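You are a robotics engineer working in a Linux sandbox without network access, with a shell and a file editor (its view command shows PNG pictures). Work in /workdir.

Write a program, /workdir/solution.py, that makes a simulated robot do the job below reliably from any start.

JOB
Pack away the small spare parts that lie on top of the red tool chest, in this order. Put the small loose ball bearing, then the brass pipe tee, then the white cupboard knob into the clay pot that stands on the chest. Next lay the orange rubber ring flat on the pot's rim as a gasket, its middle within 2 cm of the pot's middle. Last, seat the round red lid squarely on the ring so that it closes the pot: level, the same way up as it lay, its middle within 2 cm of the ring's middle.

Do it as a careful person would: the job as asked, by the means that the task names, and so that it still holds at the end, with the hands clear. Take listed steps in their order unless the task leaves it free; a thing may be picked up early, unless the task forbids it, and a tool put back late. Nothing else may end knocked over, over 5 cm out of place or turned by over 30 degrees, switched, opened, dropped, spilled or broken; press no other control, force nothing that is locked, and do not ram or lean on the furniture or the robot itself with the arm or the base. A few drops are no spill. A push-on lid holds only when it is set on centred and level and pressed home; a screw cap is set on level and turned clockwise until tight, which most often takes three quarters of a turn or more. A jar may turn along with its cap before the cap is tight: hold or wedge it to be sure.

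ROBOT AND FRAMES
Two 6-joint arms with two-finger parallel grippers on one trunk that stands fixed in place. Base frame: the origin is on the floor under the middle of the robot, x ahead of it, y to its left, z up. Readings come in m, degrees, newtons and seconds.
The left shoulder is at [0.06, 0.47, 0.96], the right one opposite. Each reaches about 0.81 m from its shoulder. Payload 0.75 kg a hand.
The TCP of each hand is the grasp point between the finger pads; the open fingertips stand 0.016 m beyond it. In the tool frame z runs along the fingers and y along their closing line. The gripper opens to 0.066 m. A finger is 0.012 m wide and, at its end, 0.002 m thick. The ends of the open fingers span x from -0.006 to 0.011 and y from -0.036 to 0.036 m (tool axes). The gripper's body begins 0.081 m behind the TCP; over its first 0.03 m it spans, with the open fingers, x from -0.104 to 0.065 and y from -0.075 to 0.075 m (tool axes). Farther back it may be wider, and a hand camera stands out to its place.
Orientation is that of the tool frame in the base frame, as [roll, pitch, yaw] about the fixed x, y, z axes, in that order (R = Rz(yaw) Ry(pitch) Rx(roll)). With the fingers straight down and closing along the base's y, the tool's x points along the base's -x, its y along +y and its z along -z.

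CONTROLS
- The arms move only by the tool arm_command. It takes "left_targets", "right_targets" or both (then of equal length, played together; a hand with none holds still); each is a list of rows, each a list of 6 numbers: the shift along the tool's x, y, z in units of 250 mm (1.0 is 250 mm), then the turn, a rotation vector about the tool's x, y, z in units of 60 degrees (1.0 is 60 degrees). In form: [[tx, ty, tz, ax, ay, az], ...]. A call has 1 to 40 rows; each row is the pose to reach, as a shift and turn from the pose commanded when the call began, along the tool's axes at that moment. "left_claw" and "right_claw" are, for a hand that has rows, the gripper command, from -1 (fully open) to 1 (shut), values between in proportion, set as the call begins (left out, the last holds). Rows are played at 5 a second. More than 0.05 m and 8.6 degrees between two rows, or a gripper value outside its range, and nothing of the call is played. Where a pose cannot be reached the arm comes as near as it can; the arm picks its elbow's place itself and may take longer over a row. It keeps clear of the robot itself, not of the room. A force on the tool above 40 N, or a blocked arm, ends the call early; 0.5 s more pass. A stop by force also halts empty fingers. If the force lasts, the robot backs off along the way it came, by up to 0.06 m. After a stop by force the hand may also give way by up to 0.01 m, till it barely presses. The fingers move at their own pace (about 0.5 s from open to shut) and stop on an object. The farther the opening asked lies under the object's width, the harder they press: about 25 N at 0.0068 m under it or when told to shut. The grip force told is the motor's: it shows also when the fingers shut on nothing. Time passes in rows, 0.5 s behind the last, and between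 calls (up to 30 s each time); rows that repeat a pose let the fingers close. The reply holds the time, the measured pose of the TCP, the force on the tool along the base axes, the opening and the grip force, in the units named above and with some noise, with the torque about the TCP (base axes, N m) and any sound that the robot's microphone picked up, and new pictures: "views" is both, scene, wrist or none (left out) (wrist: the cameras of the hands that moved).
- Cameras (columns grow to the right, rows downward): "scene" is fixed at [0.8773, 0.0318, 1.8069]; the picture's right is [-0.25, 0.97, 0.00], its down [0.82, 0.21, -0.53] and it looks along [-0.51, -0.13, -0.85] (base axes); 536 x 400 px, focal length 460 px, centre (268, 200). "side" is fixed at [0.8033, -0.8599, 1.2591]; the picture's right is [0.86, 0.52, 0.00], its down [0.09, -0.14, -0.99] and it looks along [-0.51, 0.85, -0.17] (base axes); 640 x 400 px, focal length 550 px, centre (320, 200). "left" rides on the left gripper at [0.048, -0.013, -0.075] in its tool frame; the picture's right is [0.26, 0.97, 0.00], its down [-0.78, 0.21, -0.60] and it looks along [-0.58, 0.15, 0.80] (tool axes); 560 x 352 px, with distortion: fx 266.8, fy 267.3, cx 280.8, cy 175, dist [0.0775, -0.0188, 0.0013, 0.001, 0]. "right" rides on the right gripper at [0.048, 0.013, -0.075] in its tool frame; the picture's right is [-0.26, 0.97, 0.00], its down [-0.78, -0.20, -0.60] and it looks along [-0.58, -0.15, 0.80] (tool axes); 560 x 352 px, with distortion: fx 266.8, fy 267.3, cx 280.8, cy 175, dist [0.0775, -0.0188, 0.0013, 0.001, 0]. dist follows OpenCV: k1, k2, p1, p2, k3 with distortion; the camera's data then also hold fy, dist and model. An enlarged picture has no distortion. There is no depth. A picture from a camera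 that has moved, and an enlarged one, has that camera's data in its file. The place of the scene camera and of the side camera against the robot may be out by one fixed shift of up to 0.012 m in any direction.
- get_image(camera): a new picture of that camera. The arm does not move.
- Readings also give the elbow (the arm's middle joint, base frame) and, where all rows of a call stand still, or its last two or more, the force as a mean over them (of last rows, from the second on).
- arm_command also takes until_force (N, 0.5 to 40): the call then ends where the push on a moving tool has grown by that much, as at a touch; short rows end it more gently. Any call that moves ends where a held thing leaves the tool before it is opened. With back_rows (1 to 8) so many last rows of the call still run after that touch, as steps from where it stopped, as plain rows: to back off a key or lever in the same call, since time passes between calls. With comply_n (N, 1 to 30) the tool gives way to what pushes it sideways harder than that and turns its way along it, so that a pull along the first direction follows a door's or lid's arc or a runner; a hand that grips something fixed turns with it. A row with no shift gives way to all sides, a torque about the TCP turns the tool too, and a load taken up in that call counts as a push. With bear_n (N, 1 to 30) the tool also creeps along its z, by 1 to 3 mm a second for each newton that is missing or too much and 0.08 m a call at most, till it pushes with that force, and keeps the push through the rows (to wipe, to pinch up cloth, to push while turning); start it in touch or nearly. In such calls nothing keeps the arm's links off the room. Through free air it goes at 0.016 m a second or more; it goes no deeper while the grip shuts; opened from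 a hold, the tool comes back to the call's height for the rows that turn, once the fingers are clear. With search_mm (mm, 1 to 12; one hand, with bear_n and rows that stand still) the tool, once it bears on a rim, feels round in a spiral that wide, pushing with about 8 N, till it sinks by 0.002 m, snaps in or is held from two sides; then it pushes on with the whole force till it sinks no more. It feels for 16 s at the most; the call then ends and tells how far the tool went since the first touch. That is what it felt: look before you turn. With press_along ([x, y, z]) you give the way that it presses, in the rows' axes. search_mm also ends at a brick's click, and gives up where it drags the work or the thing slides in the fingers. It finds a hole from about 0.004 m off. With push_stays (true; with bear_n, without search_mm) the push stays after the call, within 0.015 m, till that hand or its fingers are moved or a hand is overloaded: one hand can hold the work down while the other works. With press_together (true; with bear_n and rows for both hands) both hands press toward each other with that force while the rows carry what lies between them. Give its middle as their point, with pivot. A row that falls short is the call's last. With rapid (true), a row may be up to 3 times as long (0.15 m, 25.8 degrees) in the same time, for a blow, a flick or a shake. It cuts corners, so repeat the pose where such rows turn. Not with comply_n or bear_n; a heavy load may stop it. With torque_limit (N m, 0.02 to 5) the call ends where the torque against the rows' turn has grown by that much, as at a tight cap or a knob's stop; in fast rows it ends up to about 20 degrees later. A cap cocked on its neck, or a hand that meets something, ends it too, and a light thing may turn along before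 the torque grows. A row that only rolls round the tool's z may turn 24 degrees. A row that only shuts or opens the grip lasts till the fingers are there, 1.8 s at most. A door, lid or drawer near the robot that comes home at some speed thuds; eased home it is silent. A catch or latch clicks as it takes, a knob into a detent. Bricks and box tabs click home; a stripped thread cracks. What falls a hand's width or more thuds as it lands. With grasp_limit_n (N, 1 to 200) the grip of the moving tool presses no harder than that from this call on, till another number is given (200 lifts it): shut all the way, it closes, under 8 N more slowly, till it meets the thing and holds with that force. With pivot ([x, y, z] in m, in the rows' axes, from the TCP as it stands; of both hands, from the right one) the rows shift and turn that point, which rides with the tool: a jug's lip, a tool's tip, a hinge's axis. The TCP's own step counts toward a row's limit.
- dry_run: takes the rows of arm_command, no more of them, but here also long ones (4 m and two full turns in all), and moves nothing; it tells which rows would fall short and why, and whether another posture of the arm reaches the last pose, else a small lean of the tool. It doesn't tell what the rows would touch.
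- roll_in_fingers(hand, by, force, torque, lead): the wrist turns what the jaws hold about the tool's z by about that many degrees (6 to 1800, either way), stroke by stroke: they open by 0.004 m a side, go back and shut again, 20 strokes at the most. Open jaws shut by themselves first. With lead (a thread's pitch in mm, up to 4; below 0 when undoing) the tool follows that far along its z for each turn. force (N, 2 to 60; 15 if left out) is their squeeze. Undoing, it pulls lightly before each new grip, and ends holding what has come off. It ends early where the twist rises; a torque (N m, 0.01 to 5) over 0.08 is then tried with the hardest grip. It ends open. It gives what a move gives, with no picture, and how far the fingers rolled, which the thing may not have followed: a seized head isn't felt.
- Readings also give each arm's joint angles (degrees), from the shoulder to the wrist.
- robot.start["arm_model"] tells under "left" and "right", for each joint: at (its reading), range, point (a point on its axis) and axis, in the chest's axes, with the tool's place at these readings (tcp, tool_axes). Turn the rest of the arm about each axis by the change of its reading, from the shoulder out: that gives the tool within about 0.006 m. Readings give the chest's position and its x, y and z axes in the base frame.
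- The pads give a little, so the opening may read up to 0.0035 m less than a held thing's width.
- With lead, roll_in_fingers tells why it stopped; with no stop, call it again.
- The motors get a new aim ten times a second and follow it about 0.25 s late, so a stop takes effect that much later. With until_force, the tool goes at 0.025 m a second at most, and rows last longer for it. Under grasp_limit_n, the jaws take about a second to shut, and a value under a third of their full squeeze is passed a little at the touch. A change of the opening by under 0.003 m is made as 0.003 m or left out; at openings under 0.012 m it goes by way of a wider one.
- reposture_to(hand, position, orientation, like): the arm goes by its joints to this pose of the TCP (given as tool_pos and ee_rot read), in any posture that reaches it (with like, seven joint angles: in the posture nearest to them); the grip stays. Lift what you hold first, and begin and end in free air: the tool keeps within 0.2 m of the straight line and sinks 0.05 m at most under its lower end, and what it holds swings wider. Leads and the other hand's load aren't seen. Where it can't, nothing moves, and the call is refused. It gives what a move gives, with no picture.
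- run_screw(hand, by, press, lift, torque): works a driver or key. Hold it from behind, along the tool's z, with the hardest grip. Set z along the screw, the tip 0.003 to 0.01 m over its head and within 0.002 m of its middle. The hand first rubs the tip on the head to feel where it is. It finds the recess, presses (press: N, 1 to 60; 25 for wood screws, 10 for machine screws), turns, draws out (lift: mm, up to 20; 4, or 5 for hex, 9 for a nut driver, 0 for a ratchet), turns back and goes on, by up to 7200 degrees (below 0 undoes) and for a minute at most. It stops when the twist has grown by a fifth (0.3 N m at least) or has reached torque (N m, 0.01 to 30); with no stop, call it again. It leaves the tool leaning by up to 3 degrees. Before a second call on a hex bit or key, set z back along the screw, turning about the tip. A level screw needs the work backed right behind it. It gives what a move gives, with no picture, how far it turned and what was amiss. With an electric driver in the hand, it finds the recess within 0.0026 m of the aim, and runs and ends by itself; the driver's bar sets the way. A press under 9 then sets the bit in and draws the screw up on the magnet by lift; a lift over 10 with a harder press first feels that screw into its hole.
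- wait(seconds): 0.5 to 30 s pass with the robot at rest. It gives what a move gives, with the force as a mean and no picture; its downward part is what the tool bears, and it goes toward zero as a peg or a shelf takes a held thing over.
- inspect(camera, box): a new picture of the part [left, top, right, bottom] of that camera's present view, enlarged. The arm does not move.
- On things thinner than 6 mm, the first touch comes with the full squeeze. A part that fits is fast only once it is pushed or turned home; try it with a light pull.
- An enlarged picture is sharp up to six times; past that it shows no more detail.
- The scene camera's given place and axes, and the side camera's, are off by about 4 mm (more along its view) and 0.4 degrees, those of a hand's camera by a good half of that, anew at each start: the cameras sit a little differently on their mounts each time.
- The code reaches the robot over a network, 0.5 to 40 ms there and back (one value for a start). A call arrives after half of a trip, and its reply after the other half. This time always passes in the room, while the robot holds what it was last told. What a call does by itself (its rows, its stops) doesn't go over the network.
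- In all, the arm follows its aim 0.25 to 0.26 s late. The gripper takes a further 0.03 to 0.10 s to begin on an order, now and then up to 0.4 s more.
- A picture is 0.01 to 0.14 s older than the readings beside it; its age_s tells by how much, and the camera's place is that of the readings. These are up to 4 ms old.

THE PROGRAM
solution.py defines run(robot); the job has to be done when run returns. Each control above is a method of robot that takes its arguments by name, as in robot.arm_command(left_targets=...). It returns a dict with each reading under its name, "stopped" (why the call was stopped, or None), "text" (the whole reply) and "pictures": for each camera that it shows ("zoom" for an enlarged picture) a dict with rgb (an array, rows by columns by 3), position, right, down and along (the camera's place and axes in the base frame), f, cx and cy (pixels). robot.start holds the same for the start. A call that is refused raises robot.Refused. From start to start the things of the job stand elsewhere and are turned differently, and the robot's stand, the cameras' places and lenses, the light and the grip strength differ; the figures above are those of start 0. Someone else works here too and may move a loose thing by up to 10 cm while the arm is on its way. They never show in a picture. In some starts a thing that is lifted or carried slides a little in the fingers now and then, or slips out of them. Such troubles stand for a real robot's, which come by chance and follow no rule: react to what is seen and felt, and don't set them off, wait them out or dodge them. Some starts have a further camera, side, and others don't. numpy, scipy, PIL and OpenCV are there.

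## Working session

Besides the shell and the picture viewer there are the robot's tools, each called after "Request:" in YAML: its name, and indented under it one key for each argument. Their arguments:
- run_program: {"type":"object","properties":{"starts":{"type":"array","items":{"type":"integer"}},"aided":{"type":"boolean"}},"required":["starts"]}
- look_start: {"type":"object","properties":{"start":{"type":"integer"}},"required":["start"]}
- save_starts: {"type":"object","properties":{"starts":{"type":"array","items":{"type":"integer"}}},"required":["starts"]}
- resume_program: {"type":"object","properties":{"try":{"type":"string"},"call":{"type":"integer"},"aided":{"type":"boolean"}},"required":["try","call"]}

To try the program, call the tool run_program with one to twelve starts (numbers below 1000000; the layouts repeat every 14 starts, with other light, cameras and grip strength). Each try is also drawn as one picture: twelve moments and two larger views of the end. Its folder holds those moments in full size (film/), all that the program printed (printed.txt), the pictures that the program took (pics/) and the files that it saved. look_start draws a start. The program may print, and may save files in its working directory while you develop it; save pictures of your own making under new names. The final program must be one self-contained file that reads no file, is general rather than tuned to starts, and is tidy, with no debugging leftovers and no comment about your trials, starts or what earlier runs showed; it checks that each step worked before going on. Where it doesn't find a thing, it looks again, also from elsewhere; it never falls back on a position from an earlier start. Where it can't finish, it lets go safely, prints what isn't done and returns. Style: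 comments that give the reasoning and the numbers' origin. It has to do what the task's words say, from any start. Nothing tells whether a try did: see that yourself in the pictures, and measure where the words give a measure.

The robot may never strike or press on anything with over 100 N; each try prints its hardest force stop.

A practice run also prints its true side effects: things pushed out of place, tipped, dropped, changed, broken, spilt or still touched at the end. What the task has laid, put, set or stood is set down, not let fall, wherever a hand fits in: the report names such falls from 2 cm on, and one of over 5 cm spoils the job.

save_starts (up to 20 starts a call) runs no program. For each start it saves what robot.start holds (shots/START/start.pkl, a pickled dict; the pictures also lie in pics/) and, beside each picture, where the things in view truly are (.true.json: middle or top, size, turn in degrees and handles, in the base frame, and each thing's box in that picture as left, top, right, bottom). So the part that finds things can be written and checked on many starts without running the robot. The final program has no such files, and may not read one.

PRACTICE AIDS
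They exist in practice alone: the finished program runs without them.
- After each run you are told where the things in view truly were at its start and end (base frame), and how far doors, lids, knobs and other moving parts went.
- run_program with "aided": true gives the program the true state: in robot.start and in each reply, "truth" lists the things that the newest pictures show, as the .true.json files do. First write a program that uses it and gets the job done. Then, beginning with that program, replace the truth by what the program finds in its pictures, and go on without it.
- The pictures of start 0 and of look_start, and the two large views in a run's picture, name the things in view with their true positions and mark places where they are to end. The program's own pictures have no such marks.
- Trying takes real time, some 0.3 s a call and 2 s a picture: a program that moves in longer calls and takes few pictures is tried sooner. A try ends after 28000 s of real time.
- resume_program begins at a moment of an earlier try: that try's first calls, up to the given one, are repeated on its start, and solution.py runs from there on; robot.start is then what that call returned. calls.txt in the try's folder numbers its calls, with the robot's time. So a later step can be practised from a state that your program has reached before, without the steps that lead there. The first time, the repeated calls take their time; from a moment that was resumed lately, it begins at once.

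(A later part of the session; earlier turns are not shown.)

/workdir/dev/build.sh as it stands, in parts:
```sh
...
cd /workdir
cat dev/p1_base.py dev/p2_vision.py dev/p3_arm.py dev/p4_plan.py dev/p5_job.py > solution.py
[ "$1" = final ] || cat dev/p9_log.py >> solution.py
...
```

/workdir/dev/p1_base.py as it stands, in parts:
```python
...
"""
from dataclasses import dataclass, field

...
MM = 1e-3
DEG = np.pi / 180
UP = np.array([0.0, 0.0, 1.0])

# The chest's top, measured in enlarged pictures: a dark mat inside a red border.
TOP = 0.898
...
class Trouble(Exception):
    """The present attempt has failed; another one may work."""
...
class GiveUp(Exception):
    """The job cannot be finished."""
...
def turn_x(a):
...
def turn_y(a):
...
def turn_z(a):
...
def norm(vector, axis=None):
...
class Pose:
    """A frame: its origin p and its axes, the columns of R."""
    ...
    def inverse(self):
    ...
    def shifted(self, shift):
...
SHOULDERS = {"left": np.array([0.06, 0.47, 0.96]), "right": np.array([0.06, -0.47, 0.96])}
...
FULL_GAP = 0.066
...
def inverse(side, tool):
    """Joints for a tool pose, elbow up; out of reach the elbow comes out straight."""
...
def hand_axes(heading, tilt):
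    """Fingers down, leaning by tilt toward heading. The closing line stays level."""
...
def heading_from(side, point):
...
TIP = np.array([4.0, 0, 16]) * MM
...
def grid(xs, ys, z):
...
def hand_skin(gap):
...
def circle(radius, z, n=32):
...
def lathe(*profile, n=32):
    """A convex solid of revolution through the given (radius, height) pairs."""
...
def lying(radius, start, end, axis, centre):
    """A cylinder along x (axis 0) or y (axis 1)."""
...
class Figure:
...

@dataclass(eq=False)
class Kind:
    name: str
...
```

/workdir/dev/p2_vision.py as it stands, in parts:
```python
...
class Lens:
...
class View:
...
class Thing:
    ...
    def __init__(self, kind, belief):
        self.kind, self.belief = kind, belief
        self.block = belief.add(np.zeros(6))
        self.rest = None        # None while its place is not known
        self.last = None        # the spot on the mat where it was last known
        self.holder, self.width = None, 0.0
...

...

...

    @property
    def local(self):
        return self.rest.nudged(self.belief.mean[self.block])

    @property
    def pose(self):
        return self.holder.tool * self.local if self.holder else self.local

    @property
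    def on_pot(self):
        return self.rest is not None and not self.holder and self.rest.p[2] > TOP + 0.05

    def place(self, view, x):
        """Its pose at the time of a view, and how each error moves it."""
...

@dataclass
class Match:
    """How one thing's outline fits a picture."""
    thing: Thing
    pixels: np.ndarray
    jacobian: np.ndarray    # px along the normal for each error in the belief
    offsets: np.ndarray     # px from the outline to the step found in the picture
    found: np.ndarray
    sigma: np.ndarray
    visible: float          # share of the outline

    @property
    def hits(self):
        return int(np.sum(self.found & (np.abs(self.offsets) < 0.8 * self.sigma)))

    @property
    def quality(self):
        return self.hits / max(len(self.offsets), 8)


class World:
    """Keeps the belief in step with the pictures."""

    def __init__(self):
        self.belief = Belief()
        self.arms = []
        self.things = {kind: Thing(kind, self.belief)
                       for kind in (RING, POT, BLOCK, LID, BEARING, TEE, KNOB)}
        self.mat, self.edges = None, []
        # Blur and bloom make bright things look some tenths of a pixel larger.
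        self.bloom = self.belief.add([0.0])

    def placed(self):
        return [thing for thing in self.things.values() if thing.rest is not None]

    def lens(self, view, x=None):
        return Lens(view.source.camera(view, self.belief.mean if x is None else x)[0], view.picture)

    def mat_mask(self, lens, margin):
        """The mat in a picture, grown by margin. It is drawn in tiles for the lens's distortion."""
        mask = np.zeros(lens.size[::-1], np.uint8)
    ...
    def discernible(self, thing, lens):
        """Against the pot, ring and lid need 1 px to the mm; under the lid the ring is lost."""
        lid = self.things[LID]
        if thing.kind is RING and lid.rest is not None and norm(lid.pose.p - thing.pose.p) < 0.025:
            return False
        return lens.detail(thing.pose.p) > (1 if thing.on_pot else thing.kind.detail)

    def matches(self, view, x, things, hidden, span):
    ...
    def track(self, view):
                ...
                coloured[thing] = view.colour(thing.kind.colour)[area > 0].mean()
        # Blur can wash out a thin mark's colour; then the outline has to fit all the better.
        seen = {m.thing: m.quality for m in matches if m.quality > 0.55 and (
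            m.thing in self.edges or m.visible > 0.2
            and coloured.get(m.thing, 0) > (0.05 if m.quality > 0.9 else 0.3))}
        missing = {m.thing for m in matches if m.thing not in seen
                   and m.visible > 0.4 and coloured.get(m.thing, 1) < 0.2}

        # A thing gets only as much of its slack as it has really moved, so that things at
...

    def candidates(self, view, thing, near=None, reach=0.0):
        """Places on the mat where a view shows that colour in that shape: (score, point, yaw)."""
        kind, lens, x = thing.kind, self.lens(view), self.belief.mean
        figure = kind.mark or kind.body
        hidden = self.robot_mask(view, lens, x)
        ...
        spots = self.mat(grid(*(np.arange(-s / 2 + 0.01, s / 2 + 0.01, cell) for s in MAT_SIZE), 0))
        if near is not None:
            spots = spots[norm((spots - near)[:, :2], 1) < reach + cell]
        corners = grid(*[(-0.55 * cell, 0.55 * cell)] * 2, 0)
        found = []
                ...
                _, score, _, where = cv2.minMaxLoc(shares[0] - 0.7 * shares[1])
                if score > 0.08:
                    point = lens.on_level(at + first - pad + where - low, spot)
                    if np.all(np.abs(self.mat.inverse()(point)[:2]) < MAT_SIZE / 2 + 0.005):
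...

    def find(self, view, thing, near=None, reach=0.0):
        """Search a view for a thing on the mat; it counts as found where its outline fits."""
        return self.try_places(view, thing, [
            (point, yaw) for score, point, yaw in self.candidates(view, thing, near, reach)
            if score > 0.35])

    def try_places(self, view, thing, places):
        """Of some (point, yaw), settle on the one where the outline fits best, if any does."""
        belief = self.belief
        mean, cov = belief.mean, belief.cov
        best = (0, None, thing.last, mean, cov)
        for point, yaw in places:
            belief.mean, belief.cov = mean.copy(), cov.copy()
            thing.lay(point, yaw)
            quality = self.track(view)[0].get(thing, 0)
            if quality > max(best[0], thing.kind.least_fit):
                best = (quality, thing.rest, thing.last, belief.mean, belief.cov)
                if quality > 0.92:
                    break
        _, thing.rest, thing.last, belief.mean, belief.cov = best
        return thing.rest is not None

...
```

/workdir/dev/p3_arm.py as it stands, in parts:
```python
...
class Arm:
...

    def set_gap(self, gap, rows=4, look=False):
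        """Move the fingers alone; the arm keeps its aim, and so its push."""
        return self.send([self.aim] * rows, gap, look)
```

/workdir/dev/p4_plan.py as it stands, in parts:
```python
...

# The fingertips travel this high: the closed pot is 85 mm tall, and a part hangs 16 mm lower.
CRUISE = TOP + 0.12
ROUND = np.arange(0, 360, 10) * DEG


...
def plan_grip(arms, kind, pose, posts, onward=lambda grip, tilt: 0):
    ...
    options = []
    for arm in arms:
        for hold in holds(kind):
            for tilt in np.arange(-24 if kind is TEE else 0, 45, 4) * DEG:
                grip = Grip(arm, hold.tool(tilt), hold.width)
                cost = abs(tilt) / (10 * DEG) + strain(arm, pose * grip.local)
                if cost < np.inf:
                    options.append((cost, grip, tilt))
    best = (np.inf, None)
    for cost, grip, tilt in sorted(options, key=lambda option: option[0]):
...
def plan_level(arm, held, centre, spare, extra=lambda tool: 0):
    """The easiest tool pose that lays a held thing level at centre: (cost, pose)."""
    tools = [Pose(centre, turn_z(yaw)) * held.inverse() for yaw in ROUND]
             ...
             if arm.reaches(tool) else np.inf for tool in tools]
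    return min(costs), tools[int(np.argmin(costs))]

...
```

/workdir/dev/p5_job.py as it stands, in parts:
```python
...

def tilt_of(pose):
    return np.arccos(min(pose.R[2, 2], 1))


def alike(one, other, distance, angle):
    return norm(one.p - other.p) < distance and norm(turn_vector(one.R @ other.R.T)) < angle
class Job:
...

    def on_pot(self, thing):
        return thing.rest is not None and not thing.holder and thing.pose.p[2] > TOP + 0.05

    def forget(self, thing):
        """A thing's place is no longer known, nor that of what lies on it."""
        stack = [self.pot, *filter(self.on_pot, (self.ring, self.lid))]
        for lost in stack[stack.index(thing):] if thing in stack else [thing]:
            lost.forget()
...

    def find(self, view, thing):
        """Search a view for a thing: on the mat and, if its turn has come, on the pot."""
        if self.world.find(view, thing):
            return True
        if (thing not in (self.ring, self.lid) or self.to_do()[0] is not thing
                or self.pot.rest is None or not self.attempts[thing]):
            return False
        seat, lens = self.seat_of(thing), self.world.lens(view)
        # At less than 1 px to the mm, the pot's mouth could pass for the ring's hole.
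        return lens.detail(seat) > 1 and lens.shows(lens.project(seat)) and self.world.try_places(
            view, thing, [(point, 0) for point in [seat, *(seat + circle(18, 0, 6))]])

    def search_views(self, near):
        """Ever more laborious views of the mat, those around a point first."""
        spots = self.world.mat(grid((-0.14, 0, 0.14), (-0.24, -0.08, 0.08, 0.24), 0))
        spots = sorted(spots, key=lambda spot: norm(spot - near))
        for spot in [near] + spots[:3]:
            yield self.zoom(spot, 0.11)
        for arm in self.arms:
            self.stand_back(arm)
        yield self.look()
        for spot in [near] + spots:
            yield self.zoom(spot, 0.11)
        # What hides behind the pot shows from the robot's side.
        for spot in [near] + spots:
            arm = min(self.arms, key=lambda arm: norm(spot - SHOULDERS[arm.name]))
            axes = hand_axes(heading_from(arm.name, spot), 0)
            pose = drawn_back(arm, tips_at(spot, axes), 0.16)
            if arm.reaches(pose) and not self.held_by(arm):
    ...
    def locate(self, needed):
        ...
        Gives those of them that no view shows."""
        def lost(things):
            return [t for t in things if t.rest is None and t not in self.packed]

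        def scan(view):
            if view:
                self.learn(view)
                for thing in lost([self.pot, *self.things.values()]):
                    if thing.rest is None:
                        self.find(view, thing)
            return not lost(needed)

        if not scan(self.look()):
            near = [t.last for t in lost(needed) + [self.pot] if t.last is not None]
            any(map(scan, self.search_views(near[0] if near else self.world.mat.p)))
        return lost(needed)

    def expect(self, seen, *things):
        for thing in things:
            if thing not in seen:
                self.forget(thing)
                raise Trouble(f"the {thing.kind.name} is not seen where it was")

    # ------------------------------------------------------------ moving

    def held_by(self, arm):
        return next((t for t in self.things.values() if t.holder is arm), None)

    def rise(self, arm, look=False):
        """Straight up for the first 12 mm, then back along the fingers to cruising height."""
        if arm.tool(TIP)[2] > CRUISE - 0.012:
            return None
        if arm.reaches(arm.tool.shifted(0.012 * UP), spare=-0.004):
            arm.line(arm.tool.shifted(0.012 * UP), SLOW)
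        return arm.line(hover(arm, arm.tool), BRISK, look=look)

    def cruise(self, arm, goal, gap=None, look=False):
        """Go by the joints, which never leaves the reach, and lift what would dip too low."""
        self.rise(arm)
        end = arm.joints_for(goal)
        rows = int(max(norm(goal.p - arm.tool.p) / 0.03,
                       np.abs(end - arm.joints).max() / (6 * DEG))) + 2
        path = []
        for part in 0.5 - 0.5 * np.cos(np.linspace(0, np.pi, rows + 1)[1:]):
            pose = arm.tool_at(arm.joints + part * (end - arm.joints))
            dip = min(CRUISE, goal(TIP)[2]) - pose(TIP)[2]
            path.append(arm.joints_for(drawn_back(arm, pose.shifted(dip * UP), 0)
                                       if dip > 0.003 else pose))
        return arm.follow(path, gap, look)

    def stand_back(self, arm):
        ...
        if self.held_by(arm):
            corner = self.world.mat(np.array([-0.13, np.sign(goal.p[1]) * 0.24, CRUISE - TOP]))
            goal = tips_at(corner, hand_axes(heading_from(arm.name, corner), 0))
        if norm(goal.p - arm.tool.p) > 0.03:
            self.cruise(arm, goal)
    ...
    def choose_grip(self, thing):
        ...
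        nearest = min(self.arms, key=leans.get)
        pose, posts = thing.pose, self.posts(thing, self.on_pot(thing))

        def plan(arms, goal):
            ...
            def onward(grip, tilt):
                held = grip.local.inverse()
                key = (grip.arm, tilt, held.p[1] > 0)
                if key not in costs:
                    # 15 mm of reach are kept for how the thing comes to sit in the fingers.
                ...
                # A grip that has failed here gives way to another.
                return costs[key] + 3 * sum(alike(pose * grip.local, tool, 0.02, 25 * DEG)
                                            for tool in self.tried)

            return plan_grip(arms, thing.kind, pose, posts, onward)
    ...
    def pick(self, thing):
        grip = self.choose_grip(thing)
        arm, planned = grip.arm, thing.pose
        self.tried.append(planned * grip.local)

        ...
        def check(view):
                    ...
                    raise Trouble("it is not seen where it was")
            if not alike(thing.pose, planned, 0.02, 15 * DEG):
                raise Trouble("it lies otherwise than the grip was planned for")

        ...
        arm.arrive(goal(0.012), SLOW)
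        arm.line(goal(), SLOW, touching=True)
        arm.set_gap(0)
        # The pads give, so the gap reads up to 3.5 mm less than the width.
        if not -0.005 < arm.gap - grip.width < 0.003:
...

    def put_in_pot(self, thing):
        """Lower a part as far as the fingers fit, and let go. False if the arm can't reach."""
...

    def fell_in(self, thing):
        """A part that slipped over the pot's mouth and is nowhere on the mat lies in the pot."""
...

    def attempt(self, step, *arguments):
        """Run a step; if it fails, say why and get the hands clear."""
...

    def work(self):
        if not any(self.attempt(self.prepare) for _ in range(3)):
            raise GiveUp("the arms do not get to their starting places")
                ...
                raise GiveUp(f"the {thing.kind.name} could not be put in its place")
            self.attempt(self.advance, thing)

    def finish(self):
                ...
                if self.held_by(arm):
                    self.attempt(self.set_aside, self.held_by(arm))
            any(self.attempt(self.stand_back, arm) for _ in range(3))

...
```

View /tmp/a.png

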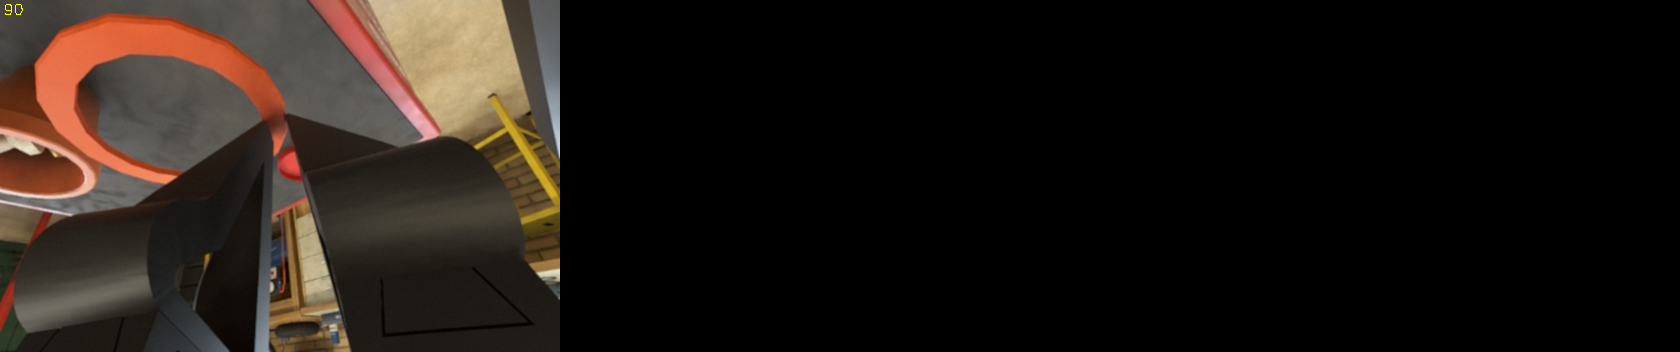

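```bash
cd /workdir && mkdir -p /tmp/dev_ctx3 && cp dev/p*.py /tmp/dev_ctx3/ && python3 - <<'E'
import sys,re; sys.path.insert(0,'dev'); from sub import sub
s=open('dev/p1_base.py').read()
i=s.index('@dataclass(eq=False)\nclass Kind:')
s=s[:i]+'''@dataclass
class Span:
    """Where the fingers can close across a thing: the middle, the closing line and the width."""
    middle: np.ndarray
    across: np.ndarray
    width: float


def spans_round(radius, z, width):
    """Spans along radii, their middles that far from the axis."""
    return [Span(MM * (radius * turn_z(a)[0] + z * UP), turn_z(a)[0], MM * width)
            for a in ROUND if radius or a < np.pi]


@dataclass(eq=False)
class Kind:
    name: str
    body: Figure            # what it hides in a picture
    colour: str
    posts: list             # upright cylinders round it, to keep clear of: x, y, radius, height
    spans: list = ()
    sink: float = 5.5       # how far the fingertips go below a span's middle
    mark: Figure = None     # the part that shows the colour, where that isn't the whole body
    yaws: tuple = (0.0,)
    detail: float = 0.0     # px per mm that a picture needs to show it
    least_fit: float = 0.0  # share of the outline that has to fit where it is newly found


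# All sizes were measured in enlarged pictures; each origin is the middle of the thing's foot.
POT_HEIGHT, POT_MOUTH, POT_RIM = 0.072, 0.0345, 0.0415
POT_FLOOR, POT_FLOOR_RADIUS = 0.005, 0.0235
RING_HEIGHT = 0.003
YAWS = np.arange(0, 360, 15) * DEG
POT = Kind("clay pot",
           Figure([lathe((41.5, 59.4), (41.5, 71), (40.5, 72)), lathe((26.7, 0), (37.9, 60))],
                  (circle(35, 72, 40), circle(34.2, 67, 40)), through=False),
           "orange", [(0, 0, 42, 72)])
# Ring and lid are wider than the hand opens, and are taken by their walls.
RING = Kind("rubber ring",
            Figure([lathe((39.8, 0), (39.8, 3))], (circle(31, 3, 40), circle(31, 0, 40))),
            "orange", [(0, 0, 40, 3)], spans_round(35.5, 1.5, 9), sink=2.5)
LID = Kind("red lid", Figure([lathe((33.7, 0), (33.7, 10))]),
           "red", [(0, 0, 34, 10)], spans_round(33, 5, 1), sink=3.5)
# The bearing's steel mirrors the mat, so it is known by its red seal.
BEARING = Kind("ball bearing", Figure([lathe((13.3, 0), (13.3, 10), n=24)]),
               "red", [(0, 0, 13, 10)], spans_round(0, 5, 26), sink=3, detail=0.9,
               mark=Figure([lathe((10.4, 9.6), n=24)], (circle(7, 9.6, 20), circle(7, 9.5, 20))))
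# The tee is taken by its flat ends, from which it can't be squeezed out.
TEE = Kind("pipe tee",
           Figure([lying(9, -17, 17, 0, (0, -6.5, 9)), lying(9, -6.5, 15.5, 1, (0, 0, 9))]),
           "gold", [(-9, -6.5, 11, 18), (9, -6.5, 11, 18), (0, 7, 11, 18)],
           [Span(MM * np.array([0, 0, 9]), np.array([0, 1, 0]), 0.031),
            Span(MM * np.array([0, -6.5, 9]), np.array([1, 0, 0]), 0.034)],
           yaws=YAWS, detail=0.8, least_fit=0.75)
KNOB = Kind("cupboard knob",
            Figure([lathe((11, 0), (15.5, 4.5), (15, 9.5), (7, 14), n=20),
                    lathe((7, 14), (8, 24), n=20)]),
            "white", [(0, 0, 16, 12), (0, 0, 8, 24)], spans_round(0, 7.5, 31), detail=0.8)
BLOCK = Kind("bearing block",
             Figure([MM * np.vstack([grid((-55, 55), (-20, 20), z) for z in (0, 12)]),
                     lying(30, -15, 15, 1, (0, 0, 34))]),
             "green", [(-15, 0, 23, 62), (15, 0, 23, 62), (0, 0, 18, 75),
                       (-38, 0, 27, 13), (38, 0, 27, 13)], yaws=ROUND[:18])


def toppled(kind, axes, yaws):
    """A kind turned into another posture, with the spans that are still level."""
    points = np.vstack(kind.body.hulls) @ axes.T
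    low, high = points.min(0), points.max(0)
    move = Pose(-np.append((low + high)[:2] / 2, low[2]), axes)
    radius = norm((points + move.p)[:, :2], 1).max()
    spans = [Span(move(span.middle), axes @ span.across, span.width) for span in kind.spans]
    return replace(kind, body=Figure([move(hull) for hull in kind.body.hulls]),
                   posts=[(0, 0, radius / MM, (high - low)[2] / MM)], yaws=yaws, least_fit=0.75,
                   spans=[span for span in spans if abs(span.across[2]) < 0.05])


# How a part may come to rest after a fall: the tee on its back, its branch or an end, the knob
# on its stem, or on its side, where the stem points down by 26 degrees.
TOPPLED = {
    TEE: [toppled(TEE, turn_x(90 * DEG), YAWS[:12]), toppled(TEE, turn_x(-90 * DEG), YAWS[:12]),
          toppled(TEE, turn_y(90 * DEG), YAWS)],
    KNOB: [toppled(KNOB, turn_y(180 * DEG), YAWS[:1]), toppled(KNOB, turn_y(116 * DEG), YAWS)]}
'''
s=s.replace('from dataclasses import dataclass, field','from dataclasses import dataclass, replace')
s=s.replace('UP = np.array([0.0, 0.0, 1.0])\n','UP = np.array([0.0, 0.0, 1.0])\nROUND = np.arange(0, 360, 10) * DEG\n')
open('dev/p1_base.py','w').write(s)

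sub('p2_vision.py',
'''        self.kind, self.belief = kind, belief
        self.block = belief.add(np.zeros(6))
''','''        self.kind, self.belief = kind, belief
        self.postures = [kind, *TOPPLED.get(kind, [])]
        self.block = belief.add(np.zeros(6))
''',
'''    @property
    def quality(self):
        return self.hits / max(len(self.offsets), 8)
''','''    @property
    def quality(self):
        return self.hits / max(len(self.offsets), 8)

    def confirms(self, coloured):
        """Whether the thing is there, given the share of its area that shows its colour."""
        if self.thing.kind is RING and self.thing.on_pot:
            # Half of the hole's outline would also fit the pot's bare mouth.
            return self.quality * self.visible > 0.62
        # Blur can wash out a thin mark's colour; then the outline has to fit all the better.
        return self.quality > 0.55 and (isinstance(self.thing, MatEdge) or (
            self.visible > 0.2 and coloured > (0.05 if self.quality > 0.9 else 0.3)))
''',
'''        # Blur can wash out a thin mark's colour; then the outline has to fit all the better.
        seen = {m.thing: m.quality for m in matches if m.quality > 0.55 and (
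            m.thing in self.edges or m.visible > 0.2
            and coloured.get(m.thing, 0) > (0.05 if m.quality > 0.9 else 0.3))}
        missing = {m.thing for m in matches if m.thing not in seen
                   and m.visible > 0.4 and coloured.get(m.thing, 1) < 0.2}
''','''        seen = {m.thing: m.quality for m in matches if m.confirms(coloured.get(m.thing, 0))}
        missing = {m.thing for m in matches if m.thing not in seen
                   and m.visible > 0.4 and coloured.get(m.thing, 1) < 0.2}
''',
'''        """Against the pot, ring and lid need 1 px to the mm; under the lid the ring is lost."""
        lid = self.things[LID]
        if thing.kind is RING and lid.rest is not None and norm(lid.pose.p - thing.pose.p) < 0.025:
            return False
        return lens.detail(thing.pose.p) > (1 if thing.on_pot else thing.kind.detail)
''','''        """Against the pot, ring and lid show only from above and with 1 px to the mm; under the
        lid the ring is lost."""
        at, lid = thing.pose.p, self.things[LID]
        if not thing.on_pot:
            return lens.detail(at) > thing.kind.detail
        covered = thing is not lid and lid.rest is not None and norm(lid.pose.p - at) < 0.025
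        steep = (lens.pose.p - at)[2] > np.sin(25 * DEG) * norm(lens.pose.p - at)
        return lens.detail(at) > 1 and steep and not covered
''',
'''    def candidates(self, view, thing, near=None, reach=0.0):
        """Places on the mat where a view shows that colour in that shape: (score, point, yaw)."""
        kind, lens, x = thing.kind, self.lens(view), self.belief.mean
''','''    def candidates(self, view, thing, kind):
        """Places on the mat where a view shows that colour in that shape: (score, point, yaw)."""
        lens, x = self.lens(view), self.belief.mean
''',
'''        if near is not None:
            spots = spots[norm((spots - near)[:, :2], 1) < reach + cell]
''','',
'''                if score > 0.08:
''','''                if score > 0.35:
''',
'''    def find(self, view, thing, near=None, reach=0.0):
        """Search a view for a thing on the mat; it counts as found where its outline fits."""
        return self.try_places(view, thing, [
            (point, yaw) for score, point, yaw in self.candidates(view, thing, near, reach)
            if score > 0.35])

    def try_places(self, view, thing, places):
        """Of some (point, yaw), settle on the one where the outline fits best, if any does."""
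        belief = self.belief
        mean, cov = belief.mean, belief.cov
        best = (0, None, thing.last, mean, cov)
        for point, yaw in places:
            belief.mean, belief.cov = mean.copy(), cov.copy()
            thing.lay(point, yaw)
            quality = self.track(view)[0].get(thing, 0)
            if quality > max(best[0], thing.kind.least_fit):
                best = (quality, thing.rest, thing.last, belief.mean, belief.cov)
                if quality > 0.92:
                    break
        _, thing.rest, thing.last, belief.mean, belief.cov = best
''','''    def find(self, view, thing):
        """Search a view for a thing on the mat; one that has been lost may have toppled."""
        places = [(score, kind, point, yaw)
                  for kind in thing.postures[:1 if thing.last is None else None]
                  for score, point, yaw in self.candidates(view, thing, kind)]
        places.sort(key=lambda place: -place[0])
        return self.try_places(view, thing, [place[1:] for place in places[:8]])

    def try_places(self, view, thing, places):
        """Of some (kind, point, yaw), settle on that whose outline fits best, if any fits."""
        belief = self.belief
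        mean, cov = belief.mean, belief.cov
        best = (0, thing.kind, None, thing.last, mean, cov)
        for thing.kind, point, yaw in places:
            belief.mean, belief.cov = mean.copy(), cov.copy()
            thing.lay(point, yaw)
            quality = self.track(view)[0].get(thing, 0)
            if quality > max(best[0], thing.kind.least_fit):
                best = (quality, thing.kind, thing.rest, thing.last, belief.mean, belief.cov)
                if quality > 0.92:
                    break
        _, thing.kind, thing.rest, thing.last, belief.mean, belief.cov = best
''')

sub('p3_arm.py',
'''    def set_gap(self, gap, rows=4, look=False):
        """Move the fingers alone; the arm keeps its aim, and so its push."""
        return self.send([self.aim] * rows, gap, look)
''','''    def bear_down(self, goal, speed):
        """Aim ever lower than a pose until the hand falls 4 mm short, so that it is sure to rest
        on what is under it. The arm gives 0.5 N for each mm."""
        for depth in (0.005, 0.008, 0.011):
            aim = goal.shifted(-depth * UP)
            self.line(aim, speed, touching=True)
            if (self.tool.p - aim.p)[2] > 0.004:
                break

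    def set_gap(self, gap, look=False):
        """Move the fingers alone; the arm keeps its aim, and so its push."""
        return self.send([self.aim] * 4, gap, look)
''')

sub('p4_plan.py',
'''# The fingertips travel this high: the closed pot is 85 mm tall, and a part hangs 16 mm lower.
CRUISE = TOP + 0.12
ROUND = np.arange(0, 360, 10) * DEG
''','''# An empty hand's tips travel this high, well over the closed pot's 85 mm.
CRUISE = TOP + 0.12
''',
'''@dataclass
class Hold:
    """A way to take a thing, in its frame: the hand's heading and the fingertips' lowest point."""
    heading: float
    point: np.ndarray
    width: float

    def tool(self, tilt):
        # A leaning fingertip (10 mm wide) leads with its corner.
        corner = np.array([5 * MM * np.clip(tilt / (25 * DEG), -1, 1), 0, 0])
        axes = hand_axes(self.heading, tilt)
        along = corner if self.width < 0.012 else np.zeros(3)
        point = self.point * MM - axes @ along * [1, 1, 0] - axes[2] @ corner * UP
        return tips_at(point, axes)


def holds(kind):
    """The tee is taken by its flat ends, from which it can't be squeezed out. Ring and lid are
    wider than the hand opens and are taken by their walls; for the ring the tips bear lightly
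    on what it lies on."""
    if kind is TEE:
        return ([Hold(a * DEG, np.array([0, 0, 3.5]), 0.031) for a in (0, 180)]
                + [Hold(a * DEG, np.array([0, -6.5, 3.5]), 0.034) for a in (90, -90)])
    if kind in (RING, LID):
        radius, height = (35.5, -3.0) if kind is RING else (33.0, 1.5)
        return [Hold(a, turn_z(a) @ [0, side * radius, height], kind.width)
                for a in ROUND for side in (-1, 1)]
    return [Hold(a, np.array([0, 0, 2.0]), kind.width) for a in ROUND]


@dataclass
class Grip:
    arm: Arm
    local: Pose     # the tool in the thing's frame
    width: float
''','''def lift_needed(points, posts):
    """How much higher points have to be to pass safely: 30 mm over the mat, which clears any
    small part that someone puts there, and 20 mm over and beside the posts, with ramps."""
    beside = norm(points[:, None, :2] - posts[:, :2], 2) - posts[:, 2]
    floor = np.max(posts[:, 3] + 0.02 - 1.5 * np.maximum(beside - 0.02, 0), 1)
    return np.max(np.maximum(floor, TOP + 0.03) - points[:, 2])


def tool_on(kind, span, side, tilt):
    """The tool's pose, in the thing's frame, that takes it across a span from either side."""
    axes = hand_axes(np.arctan2(span.across[1], span.across[0]) + side * np.pi / 2, tilt)
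    # A leaning fingertip (10 mm wide) leads with its corner, and holds a low wall by that alone.
    corner = axes[:, 0] * 5 * MM * np.clip(tilt / (25 * DEG), -1, 1)
    if kind not in (RING, LID):
        corner[:2] = 0
    return tips_at(span.middle - kind.sink * MM * UP - corner, axes)


@dataclass
class Grip:
    arm: Arm
    local: Pose     # the tool in the thing's frame
    width: float
''',
'''    for arm in arms:
        for hold in holds(kind):
            for tilt in np.arange(-24 if kind is TEE else 0, 45, 4) * DEG:
                grip = Grip(arm, hold.tool(tilt), hold.width)
                cost = abs(tilt) / (10 * DEG) + strain(arm, pose * grip.local)
                if cost < np.inf:
                    options.append((cost, grip, tilt))
''','''    # Where there are few spans to choose from, the hand may also have to lean backward.
    tilts = np.arange(-24 if len(kind.spans) < 3 else 0, 45, 4) * DEG
    for arm, span, side, tilt in product(arms, kind.spans, (-1, 1), tilts):
        grip = Grip(arm, tool_on(kind, span, side, tilt), span.width)
        cost = abs(tilt) / (10 * DEG) + strain(arm, pose * grip.local)
        if cost < np.inf:
            options.append((cost, grip, tilt))
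''')
sub('p1_base.py','from dataclasses import dataclass, replace\n','from dataclasses import dataclass, replace\nfrom itertools import product\n')
E
grep -n "Kind(" dev/p2_vision.py
```

```text
326:        super().__init__(Kind("mat", Figure([]), "border", []), belief)
666:        fingers = Thing(Kind("fingers", wedges, "dark", []), self.belief)
```

```bash
cd /workdir && cat > dev/slides.py <<'E'
"""slides.py RUNS: how far held things moved against the hand, and jumps of things that were not held"""
import pickle,glob,sys,numpy as np
from scipy.spatial.transform import Rotation as R
N=['ball bearing','pipe tee','cupboard knob','rubber jar ring','spare jar lid','clay pot','bearing block']
for p in sys.argv[1:]:
  for f in sorted(glob.glob(f'runs/{p}/log.pkl')):
    L=pickle.load(open(f,'rb')); last={}; pos={}; out=[]
    for i,(n,k,r) in enumerate(L):
        if isinstance(r,str) or not r['pictures']: continue
        for t in r.get('truth',[]):
            if t['name'] not in N: continue
            c=np.array(t['centre']); held=None
            for s in('left','right'):
                rel=R.from_euler('xyz',r[s+'_ee_rot'],degrees=True).inv().apply(c-r[s+'_tool_pos'])
                if np.linalg.norm(rel)<.055 and r[s+'_gripper_force']>8: held=rel
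            nm=t['name'].split()[-1]
            if held is not None and last.get(nm) is not None and c[2]>.92:
                d=(held-last[nm][0])*1e3; dt=t['tilt']-last[nm][1]
                if np.linalg.norm(d)>3.5 or abs(dt)>12: out.append(f"{i}:{nm} slid {np.round(d).astype(int).tolist()} tilt {last[nm][1]}->{t['tilt']}")
            if held is None and last.get(nm) is None and nm in pos and c[2]<.95 and np.linalg.norm(c-pos[nm])>.012 and not any(L[j][1].get(s+'_claw')==1 for j in range(pos[nm+'i'],i) for s in('left','right')): out.append(f"{i}:{nm} MOVED {np.linalg.norm(c-pos[nm])*1e3:.0f}")
            last[nm]=None if held is None else (held,t['tilt']); pos[nm]=c; pos[nm+'i']=i
    print(f[5:-8],'; '.join(out))
E
python3 dev/slides.py '00[89]*'
```

```text
Traceback (most recent call last):
  File "/workdir/dev/slides.py", line 14, in <module>
    rel=R.from_euler('xyz',r[s+'_ee_rot'],degrees=True).inv().apply(c-r[s+'_tool_pos'])
                           ~^^^^^^^^^^^^^
KeyError: 'left_ee_rot'
```

```bash
cd /workdir && sed -i "s/if isinstance(r,str) or not r\['pictures'\]: continue/if isinstance(r,str) or not r['pictures'] or 'left_ee_rot' not in r: continue/" dev/slides.py && python3 dev/slides.py '00[89]*'
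```

```text
008_start1 
008_start2 39:bearing slid [1, 3, -2] tilt 0->20
008_start3 24:bearing slid [1, 1, 0] tilt 1->16; 38:tee MOVED 86; 73:knob slid [1, 0, 0] tilt 1->20; 119:ring slid [-4, 0, -8] tilt 0->0
008_start6 21:bearing slid [2, 1, 1] tilt 1->17
008_start7 16:bearing slid [1, -1, 0] tilt 1->24; 41:tee slid [0, -1, 1] tilt 0->15; 58:knob slid [0, -1, 1] tilt 1->24; 76:ring slid [-2, -4, 1] tilt 7->2; 120:ring slid [-10, 0, -11] tilt 0->0; 124:ring slid [-3, 2, 3] tilt 0->0
008_start8 17:bearing slid [-1, -2, 0] tilt 1->21; 50:tee slid [0, -3, 0] tilt 1->16; 147:ring slid [-9, -1, -12] tilt 0->1
009_start0 
009_start1 77:knob slid [1, 0, 1] tilt 1->24; 125:ring slid [-8, 0, -13] tilt 0->0
009_start10 18:bearing slid [4, 4, -2] tilt 0->28; 37:tee slid [1, 4, -1] tilt 2->26; 54:knob slid [4, 3, -3] tilt 4->25; 101:ring slid [-10, 2, -12] tilt 0->0; 129:lid slid [2, 0, 3] tilt 1->3; 134:ring slid [-9, 2, -16] tilt 0->0
009_start11 33:tee slid [-1, 1, -1] tilt 1->24; 44:knob MOVED 64; 49:knob MOVED 15; 58:knob slid [-1, 2, -1] tilt 1->20; 102:ring slid [-3, 1, -12] tilt 0->0
009_start12 70:ring slid [1, 4, -1] tilt 0->1; 107:ring slid [-1, 0, -16] tilt 0->0; 127:ring slid [-2, 0, -17] tilt 0->1; 132:ring slid [-4, 0, 1] tilt 1->0
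009_start13 17:bearing slid [0, -1, -1] tilt 1->20; 35:tee slid [0, 0, -1] tilt 1->34; 54:knob slid [-2, 0, -1] tilt 2->20; 99:ring slid [0, 0, -9] tilt 0->0
009_start2 15:bearing slid [1, 1, 1] tilt 1->33; 51:tee slid [-3, 2, -1] tilt 3->14; 68:knob slid [-5, -1, -4] tilt 1->19; 110:ring slid [-7, 2, -12] tilt 0->0; 120:ring slid [2, -8, -4] tilt 0->1; 141:ring slid [-8, 2, -15] tilt 0->0; 146:ring slid [1, -9, -3] tilt 0->0; 167:ring slid [-9, 2, -16] tilt 0->0; 171:ring slid [5, -10, -2] tilt 0->0
009_start4 39:tee slid [3, 4, 5] tilt 3->22; 125:ring slid [-4, 0, -14] tilt 180->180
009_start5 35:tee slid [1, 1, 1] tilt 0->19; 54:knob slid [-2, 0, -1] tilt 1->17; 99:ring slid [-4, -1, -12] tilt 0->0; 103:ring slid [5, 2, -2] tilt 0->0; 123:ring slid [-5, -2, -14] tilt 0->0
009_start6 18:bearing slid [3, 2, 1] tilt 1->17; 52:knob slid [0, 2, 0] tilt 1->20; 120:lid MOVED 50; 139:ring slid [-6, 3, -14] tilt 180->180
009_start8 17:bearing slid [-1, -2, 1] tilt 1->18; 34:tee slid [-1, 0, 0] tilt 1->24; 112:lid slid [0, 0, 5] tilt 1->3; 136:ring slid [-12, -2, -12] tilt 0->1
009_start9 33:tee slid [1, 1, 1] tilt 1->21; 51:knob slid [1, -1, 0] tilt 1->16
```

```bash
cd /workdir && python3 - <<'E'
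import sys,re; sys.path.insert(0,'dev'); from sub import sub
sub('p5_job.py',
'''    def on_pot(self, thing):
        return thing.rest is not None and not thing.holder and thing.pose.p[2] > TOP + 0.05

    def forget(self, thing):
        """A thing's place is no longer known, nor that of what lies on it."""
        stack = [self.pot, *filter(self.on_pot, (self.ring, self.lid))]
''','''    def zoom_on_pot(self):
        return self.zoom(self.pot.last + POT_HEIGHT * UP, 0.075)

    def peer(self, point):
        """The view of the nearer hand from 150 mm over the mat; None if that hand isn't free."""
        arm = min(self.arms, key=lambda arm: norm(point - SHOULDERS[arm.name]))
        axes = hand_axes(heading_from(arm.name, point), 0)
        pose = drawn_back(arm, tips_at(np.append(point[:2], TOP), axes), 0.15)
        if arm.reaches(pose) and not self.held_by(arm):
            return self.travel(arm, pose, FULL_GAP, look=True)
        return None

    def lost(self, things):
        return [thing for thing in things if thing.rest is None and thing not in self.packed]

    def forget(self, thing):
        """A thing's place is no longer known, nor that of what lies on it."""
        stack = [self.pot, *(top for top in (self.ring, self.lid) if top.on_pot)]
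''',
'''        seat, lens = self.seat_of(thing), self.world.lens(view)
        # At less than 1 px to the mm, the pot's mouth could pass for the ring's hole.
        return lens.detail(seat) > 1 and lens.shows(lens.project(seat)) and self.world.try_places(
            view, thing, [(point, 0) for point in [seat, *(seat + circle(18, 0, 6))]])
''','''        seat, lens = self.seat_of(thing), self.world.lens(view)
        return lens.shows(lens.project(seat)) and self.world.try_places(
            view, thing, [(thing.kind, point, 0) for point in [seat, *(seat + circle(18, 0, 6))]])
''',
'''        for spot in [near] + spots:
            arm = min(self.arms, key=lambda arm: norm(spot - SHOULDERS[arm.name]))
            axes = hand_axes(heading_from(arm.name, spot), 0)
            pose = drawn_back(arm, tips_at(spot, axes), 0.16)
            if arm.reaches(pose) and not self.held_by(arm):
                yield self.travel(arm, pose, FULL_GAP, look=True)
''','''        yield from map(self.peer, [near] + spots)
''',
'''        def lost(things):
            return [t for t in things if t.rest is None and t not in self.packed]

        def scan(view):
            if view:
                self.learn(view)
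                for thing in lost([self.pot, *self.things.values()]):
                    if thing.rest is None:
                        self.find(view, thing)
            return not lost(needed)

        if not scan(self.look()):
            near = [t.last for t in lost(needed) + [self.pot] if t.last is not None]
            any(map(scan, self.search_views(near[0] if near else self.world.mat.p)))
        return lost(needed)

    def expect(self, seen, *things):
        for thing in things:
            if thing not in seen:
                self.forget(thing)
                raise Trouble(f"the {thing.kind.name} is not seen where it was")
''','''        def scan(view):
            if view:
                self.learn(view)
                for thing in self.lost(self.things.values()):
                    self.find(view, thing)
            return not self.lost(needed)

        if not scan(self.look()):
            near = [t.last for t in self.lost(needed) + [self.pot] if t.last is not None]
            any(map(scan, self.search_views(near[0] if near else self.world.mat.p)))
        return self.lost(needed)

    def expect(self, thing, views):
        """Learn from views until one shows a thing in its place; else it has to be sought."""
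        if not any(thing in self.learn(view) for view in views):
            self.forget(thing)
            raise Trouble(f"the {thing.kind.name} is not seen where it was")

    def offset_on_pot(self, thing):
        """How far ring or lid is off its seat, once its outline fits level at the seat's height."""
        def views():
            yield self.zoom_on_pot()
            yield self.peer(self.pot.last)
            for arm in self.arms:
                self.stand_back(arm)
            yield self.zoom_on_pot()

        self.expect(thing, views())
        return norm((thing.pose.p - self.seat_of(thing))[:2])
''',
'''    def rise(self, arm, look=False):
        """Straight up for the first 12 mm, then back along the fingers to cruising height."""
        if arm.tool(TIP)[2] > CRUISE - 0.012:
            return None
        if arm.reaches(arm.tool.shifted(0.012 * UP), spare=-0.004):
            arm.line(arm.tool.shifted(0.012 * UP), SLOW)
        return arm.line(hover(arm, arm.tool), BRISK, look=look)

    def cruise(self, arm, goal, gap=None, look=False):
        """Go by the joints, which never leaves the reach, and lift what would dip too low."""
        self.rise(arm)
        end = arm.joints_for(goal)
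        rows = int(max(norm(goal.p - arm.tool.p) / 0.03,
                       np.abs(end - arm.joints).max() / (6 * DEG))) + 2
        path = []
        for part in 0.5 - 0.5 * np.cos(np.linspace(0, np.pi, rows + 1)[1:]):
            pose = arm.tool_at(arm.joints + part * (end - arm.joints))
            dip = min(CRUISE, goal(TIP)[2]) - pose(TIP)[2]
            path.append(arm.joints_for(drawn_back(arm, pose.shifted(dip * UP), 0)
                                       if dip > 0.003 else pose))
        return arm.follow(path, gap, look)
''','''    def too_low_by(self, arm, pose):
        """How much higher the hand has to be to travel. A load goes no higher than the things
        around it ask, so that it has not far to fall if it slips."""
        thing = self.held_by(arm)
        if not thing or self.lost(self.things.values()):
            return CRUISE - pose(TIP)[2]
        return lift_needed(pose(np.vstack([hand_skin(arm.gap), thing.load])), self.posts(thing))

    def raised(self, arm, pose):
        """The pose drawn back along the fingers until the hand can travel from there."""
        distance = 0.0
        for _ in range(6):
            distance += max(self.too_low_by(arm, drawn_back(arm, pose, distance)), 0)
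        return drawn_back(arm, pose, distance)

    def rise(self, arm, look=False):
        """Straight up for the first 12 mm, then back along the fingers."""
        if self.too_low_by(arm, arm.tool) < 0.012:
            return None
        if arm.reaches(arm.tool.shifted(0.012 * UP), spare=-0.004):
            arm.line(arm.tool.shifted(0.012 * UP), SLOW)
        return arm.line(self.raised(arm, arm.tool), BRISK, look=look)

    def cruise(self, arm, goal, gap=None, look=False):
        """Go by the joints, which never leaves the reach, at the height that each place asks."""
        self.rise(arm)
        end, laden = arm.joints_for(goal), bool(self.held_by(arm))
        rows = int(max(norm(goal.p - arm.tool.p) / (0.02 if laden else 0.03),
                       np.abs(end - arm.joints).max() / (6 * DEG))) + 2
        path = []
        for part in 0.5 - 0.5 * np.cos(np.linspace(0, np.pi, rows + 1)[1:-1]):
            pose = arm.tool_at(arm.joints + part * (end - arm.joints))
            lift = self.too_low_by(arm, pose)
            if laden or lift > 0:
                pose = drawn_back(arm, pose.shifted(lift * UP), 0)
            path.append(arm.joints_for(pose))
        return arm.follow(path + [end], gap, look)
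''',
'''            corner = self.world.mat(np.array([-0.13, np.sign(goal.p[1]) * 0.24, CRUISE - TOP]))
            goal = tips_at(corner, hand_axes(heading_from(arm.name, corner), 0))
''','''            corner = self.world.mat(np.array([-0.13, np.sign(goal.p[1]) * 0.24, 0]))
            goal = self.raised(arm, tips_at(corner, hand_axes(heading_from(arm.name, corner), 0)))
''',
'''        pose, posts = thing.pose, self.posts(thing, self.on_pot(thing))
''','''        pose, posts = thing.pose, self.posts(thing, thing.on_pot)
''',
'''                held = grip.local.inverse()
                key = (grip.arm, tilt, held.p[1] > 0)
''','''                tool, held = pose * grip.local, grip.local.inverse()
                # The ring is so thin that over the pot's rim the fingers would take both.
                out = norm((tool(TIP) - self.pot.pose.p)[:2])
                if thing is self.ring and thing.on_pot and -0.005 < POT_RIM - out < 0.012:
                    return np.inf
                key = (grip.arm, tilt, held.p[1] > 0)
''',
'''                return costs[key] + 3 * sum(alike(pose * grip.local, tool, 0.02, 25 * DEG)
                                            for tool in self.tried)
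''','''                return costs[key] + 3 * sum(alike(tool, old, 0.02, 25 * DEG) for old in self.tried)
''',
'''        arm, planned = grip.arm, thing.pose
''','''        arm, planned, posture = grip.arm, thing.pose, thing.kind
''',
'''            if not alike(thing.pose, planned, 0.02, 15 * DEG):
''','''            if thing.kind is not posture or not alike(thing.pose, planned, 0.02, 15 * DEG):
''',
'''        arm.line(goal(), SLOW, touching=True)
        arm.set_gap(0)
''','''        if thing is self.ring and not thing.on_pot:
            # Its wall is 3 mm high, so the tips have to be right down on the mat.
            arm.bear_down(goal(), SLOW)
        else:
            arm.line(goal(), SLOW, touching=True)
        arm.set_gap(0)
''')
s=open('dev/p5_job.py').read()
i=s.index('    def put_in_pot(self, thing):'); j=s.index('    def fell_in(self, thing):')
s=s[:i]+'''    def carry(self, thing, plan, check):
        """Take a held thing to above the tool's pose that plan() gives, and plan anew if it has
        slid in the fingers meanwhile. Gives that pose; None if there is none within reach."""
        arm = thing.holder
        for _ in range(3):
            held, tool = thing.local, plan()
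            if tool is None:
                break
            check(self.travel(arm, self.raised(arm, tool), look=True))
            if alike(held, thing.local, 0.003, 5 * DEG):
                break
        return tool

    def put_in_pot(self, thing):
        """Lower a part as far as the fingers fit, and let go. False if the arm can't reach."""
        arm, pot, planned = thing.holder, self.pot, self.pot.pose.p
        gap = max(thing.width, arm.gap) + 0.004
        # The parts already in the pot could lie on top of each other.
        lowest = TOP + POT_FLOOR + sum(part.kind.posts[-1][3] * MM for part in self.packed)
        posts = self.posts(thing, at_pot=True)

        def goal(back=0.0):
            return tool.shifted(pot.pose.p - planned - back * tool.R[:, 2])

        def check(view):
            self.check_hold(thing)
            self.expect(pot, (look() for look in (lambda: view, self.zoom_on_pot)))

        tool = self.carry(thing, lambda: plan_drop(arm, thing.load, gap, planned, lowest, posts),
                          check)
        if tool is None:
            return False
        # This far back along the fingers the load is 8 mm clear of the rim.
        outside = (TOP + POT_HEIGHT + 0.008 - tool(thing.load)[:, 2].min()) / -tool.R[2, 2]
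        check(arm.line(drawn_back(arm, goal(), outside), SLOW, look=True))
        check(arm.line(goal(outside / 2), SLOW, look=True))
        arm.line(goal(), SLOW, touching=True)
        self.check_hold(thing)
        arm.set_gap(gap)
        thing.forget()
        self.packed.append(thing)
        arm.line(goal(outside / 2), SLOW)
        self.learn(arm.line(hover(arm, goal()), BRISK, look=True))
        view = self.zoom(pot.last, 0.11)
        if view and self.world.find(view, thing):
            self.packed.remove(thing)
            raise Trouble("it lies beside the pot")
        return True

    def lay_down(self, thing, seat, bases=()):
        """Set the held thing down level with its foot at seat(), on the mat or on the bases.
        False if the arm can't reach."""
        arm, opening = thing.holder, thing.width + 0.009
        posts = self.posts(thing, at_pot=bool(bases))

        def plan():
            return plan_level(arm, thing.local, seat(), 0.002,
                              lambda tool: crowding(arm, tool, opening, posts))[1]

        def goal(height):
            return Pose(seat() + height * UP - tool.R @ thing.local.p, tool.R)

        def check(view):
            self.learn(view)
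            if bases:
                self.learn(self.zoom_on_pot())
            self.check_hold(thing)
            if self.lost(bases):
                raise Trouble("its seat is not where it was")

        tool = self.carry(thing, plan, check)
        if tool is None:
            return False
        check(arm.line(goal(0.012), SLOW, look=True))
        for tries_left in (2, 1, 0):
            arm.arrive(goal(0.007), SLOW)
            # Aiming 3 mm low makes a sure touch of no more than 1.5 N.
            check(arm.line(goal(-0.003), SLOW, look=True, touching=True))
            off = thing.pose.p - seat()
            if not (bases and tries_left) or (norm(off[:2]) < 0.002 and off[2] < 0.004):
                break
            arm.line(arm.tool.shifted(0.008 * UP), SLOW)
        pose = thing.pose
        arm.set_gap(opening)
        thing.lay(np.append(pose.p[:2], seat()[2]), np.arctan2(pose.R[1, 0], pose.R[0, 0]), 2)
        self.rise(arm)
        self.learn(arm.set_gap(FULL_GAP, look=True))
        return True

    def set_aside(self, thing):
        """Put the held thing on the mat; if possible, where the arm nearest the pot can take it."""
        taker = min(self.arms, key=self.lean_at_pot) if self.pot.rest else thing.holder
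        spots = self.free_spots(thing, {taker, thing.holder})[:80:2]
        handy = (spot for spot in spots
                 if plan_grip([taker], thing.kind, Pose(spot, thing.pose.R), self.posts(thing)))
        if not any(self.lay_down(thing, lambda: spot) for spot in chain(handy, spots)):
            raise Trouble("there is no spot to put it down")

    def is_seated(self, thing):
        """The task allows 20 mm. Beyond 5 mm the lid leaves a gap, which is worth a few more
        attempts; the ring can't be taken up from the rim unless it overhangs by 12 mm."""
        strict = thing is self.lid and self.attempts[thing] < 6
        return self.offset_on_pot(thing) < (0.005 if strict else 0.014)

    def advance(self, thing):
        """One attempt at getting a thing to its place."""
        for other in map(self.held_by, self.arms):
            if other not in (None, thing):
                self.set_aside(other)
        unseen = self.locate([thing, self.pot])
        if unseen == [thing] and self.fell_in(thing):
            self.packed.append(thing)
            return
        if unseen and self.locate(unseen):
            raise GiveUp(f"no view shows the {unseen[0].kind.name}")
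        if thing is not self.to_do()[0]:
            return
        if thing.on_pot and self.is_seated(thing):
            self.packed.append(thing)
            return
        if not thing.holder:
            # A lid that has slipped may have struck the ring on its way.
            if thing is self.lid and not thing.on_pot and not self.is_seated(self.ring):
                self.packed.remove(self.ring)
                return
            self.pick(thing)
        leans = [self.lean_at_pot(arm) for arm in self.arms]
        if self.lean_at_pot(thing.holder) <= max(MOST_LEAN, min(leans)):
            if thing in (self.ring, self.lid):
                bases = [self.pot, self.ring] if thing is self.lid else [self.pot]
                if self.lay_down(thing, lambda: self.seat_of(thing), bases):
                    return
            elif self.put_in_pot(thing):
                return
        self.set_aside(thing)

'''+s[j:]
i=s.index('    def attempt(self, step, *arguments):'); j=s.index('    def work(self):')
s=s[:i]+'''    def attempt(self, label, step, *arguments):
        """Run a step; if it fails, say why and get the hands clear."""
        try:
            step(*arguments)
            return True
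        except (Trouble, self.robot.Refused) as trouble:
            print(f"{label}: {trouble}")
            if isinstance(trouble, Slip):
                for thing in filter(None, map(self.held_by, self.arms)):
                    thing.forget()
        if step != self.rise:
            for arm in self.arms:
                self.attempt("lifting clear", self.rise, arm)
        return False

'''+s[j:]
s=s.replace('self.attempt(self.prepare)','self.attempt("preparing", self.prepare)')
s=s.replace('self.attempt(self.advance, thing)','self.attempt(thing.kind.name, self.advance, thing)')
s=s.replace('self.attempt(self.set_aside, self.held_by(arm))','self.attempt("putting down", self.set_aside, self.held_by(arm))')
s=s.replace('self.attempt(self.stand_back, arm)','self.attempt("parking", self.stand_back, arm)')
s=s.replace('''def tilt_of(pose):
    return np.arccos(min(pose.R[2, 2], 1))


''','')
open('dev/p5_job.py','w').write(s)
sub('p1_base.py','from itertools import product','from itertools import chain, product')
sub('p2_vision.py','''    @property
    def on_pot(self):''','''    @property
    def load(self):
        """Points on a held thing, in the tool's frame."""
        return self.local(np.vstack(self.kind.body.hulls)[::2])

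    @property
    def on_pot(self):''',
'for kind in (RING, POT, BLOCK, LID, BEARING, TEE, KNOB)}','for kind in (RING, POT, BLOCK, LID, BEARING, TEE, KNOB)}')
sub('p4_plan.py','''    """The easiest tool pose that lays a held thing level at centre: (cost, pose)."""''',
'''    """The cost and the easiest tool pose, or None, that lays a held thing level at centre."""''',
'''    return min(costs), tools[int(np.argmin(costs))]''','''    return min(costs), tools[int(np.argmin(costs))] if min(costs) < np.inf else None''')
E
sh dev/build.sh; grep -n "lost(\[self.pot" -r /tmp/dev_ctx3/p5_job.py
```

```text
126:                for thing in lost([self.pot, *self.things.values()]):
```

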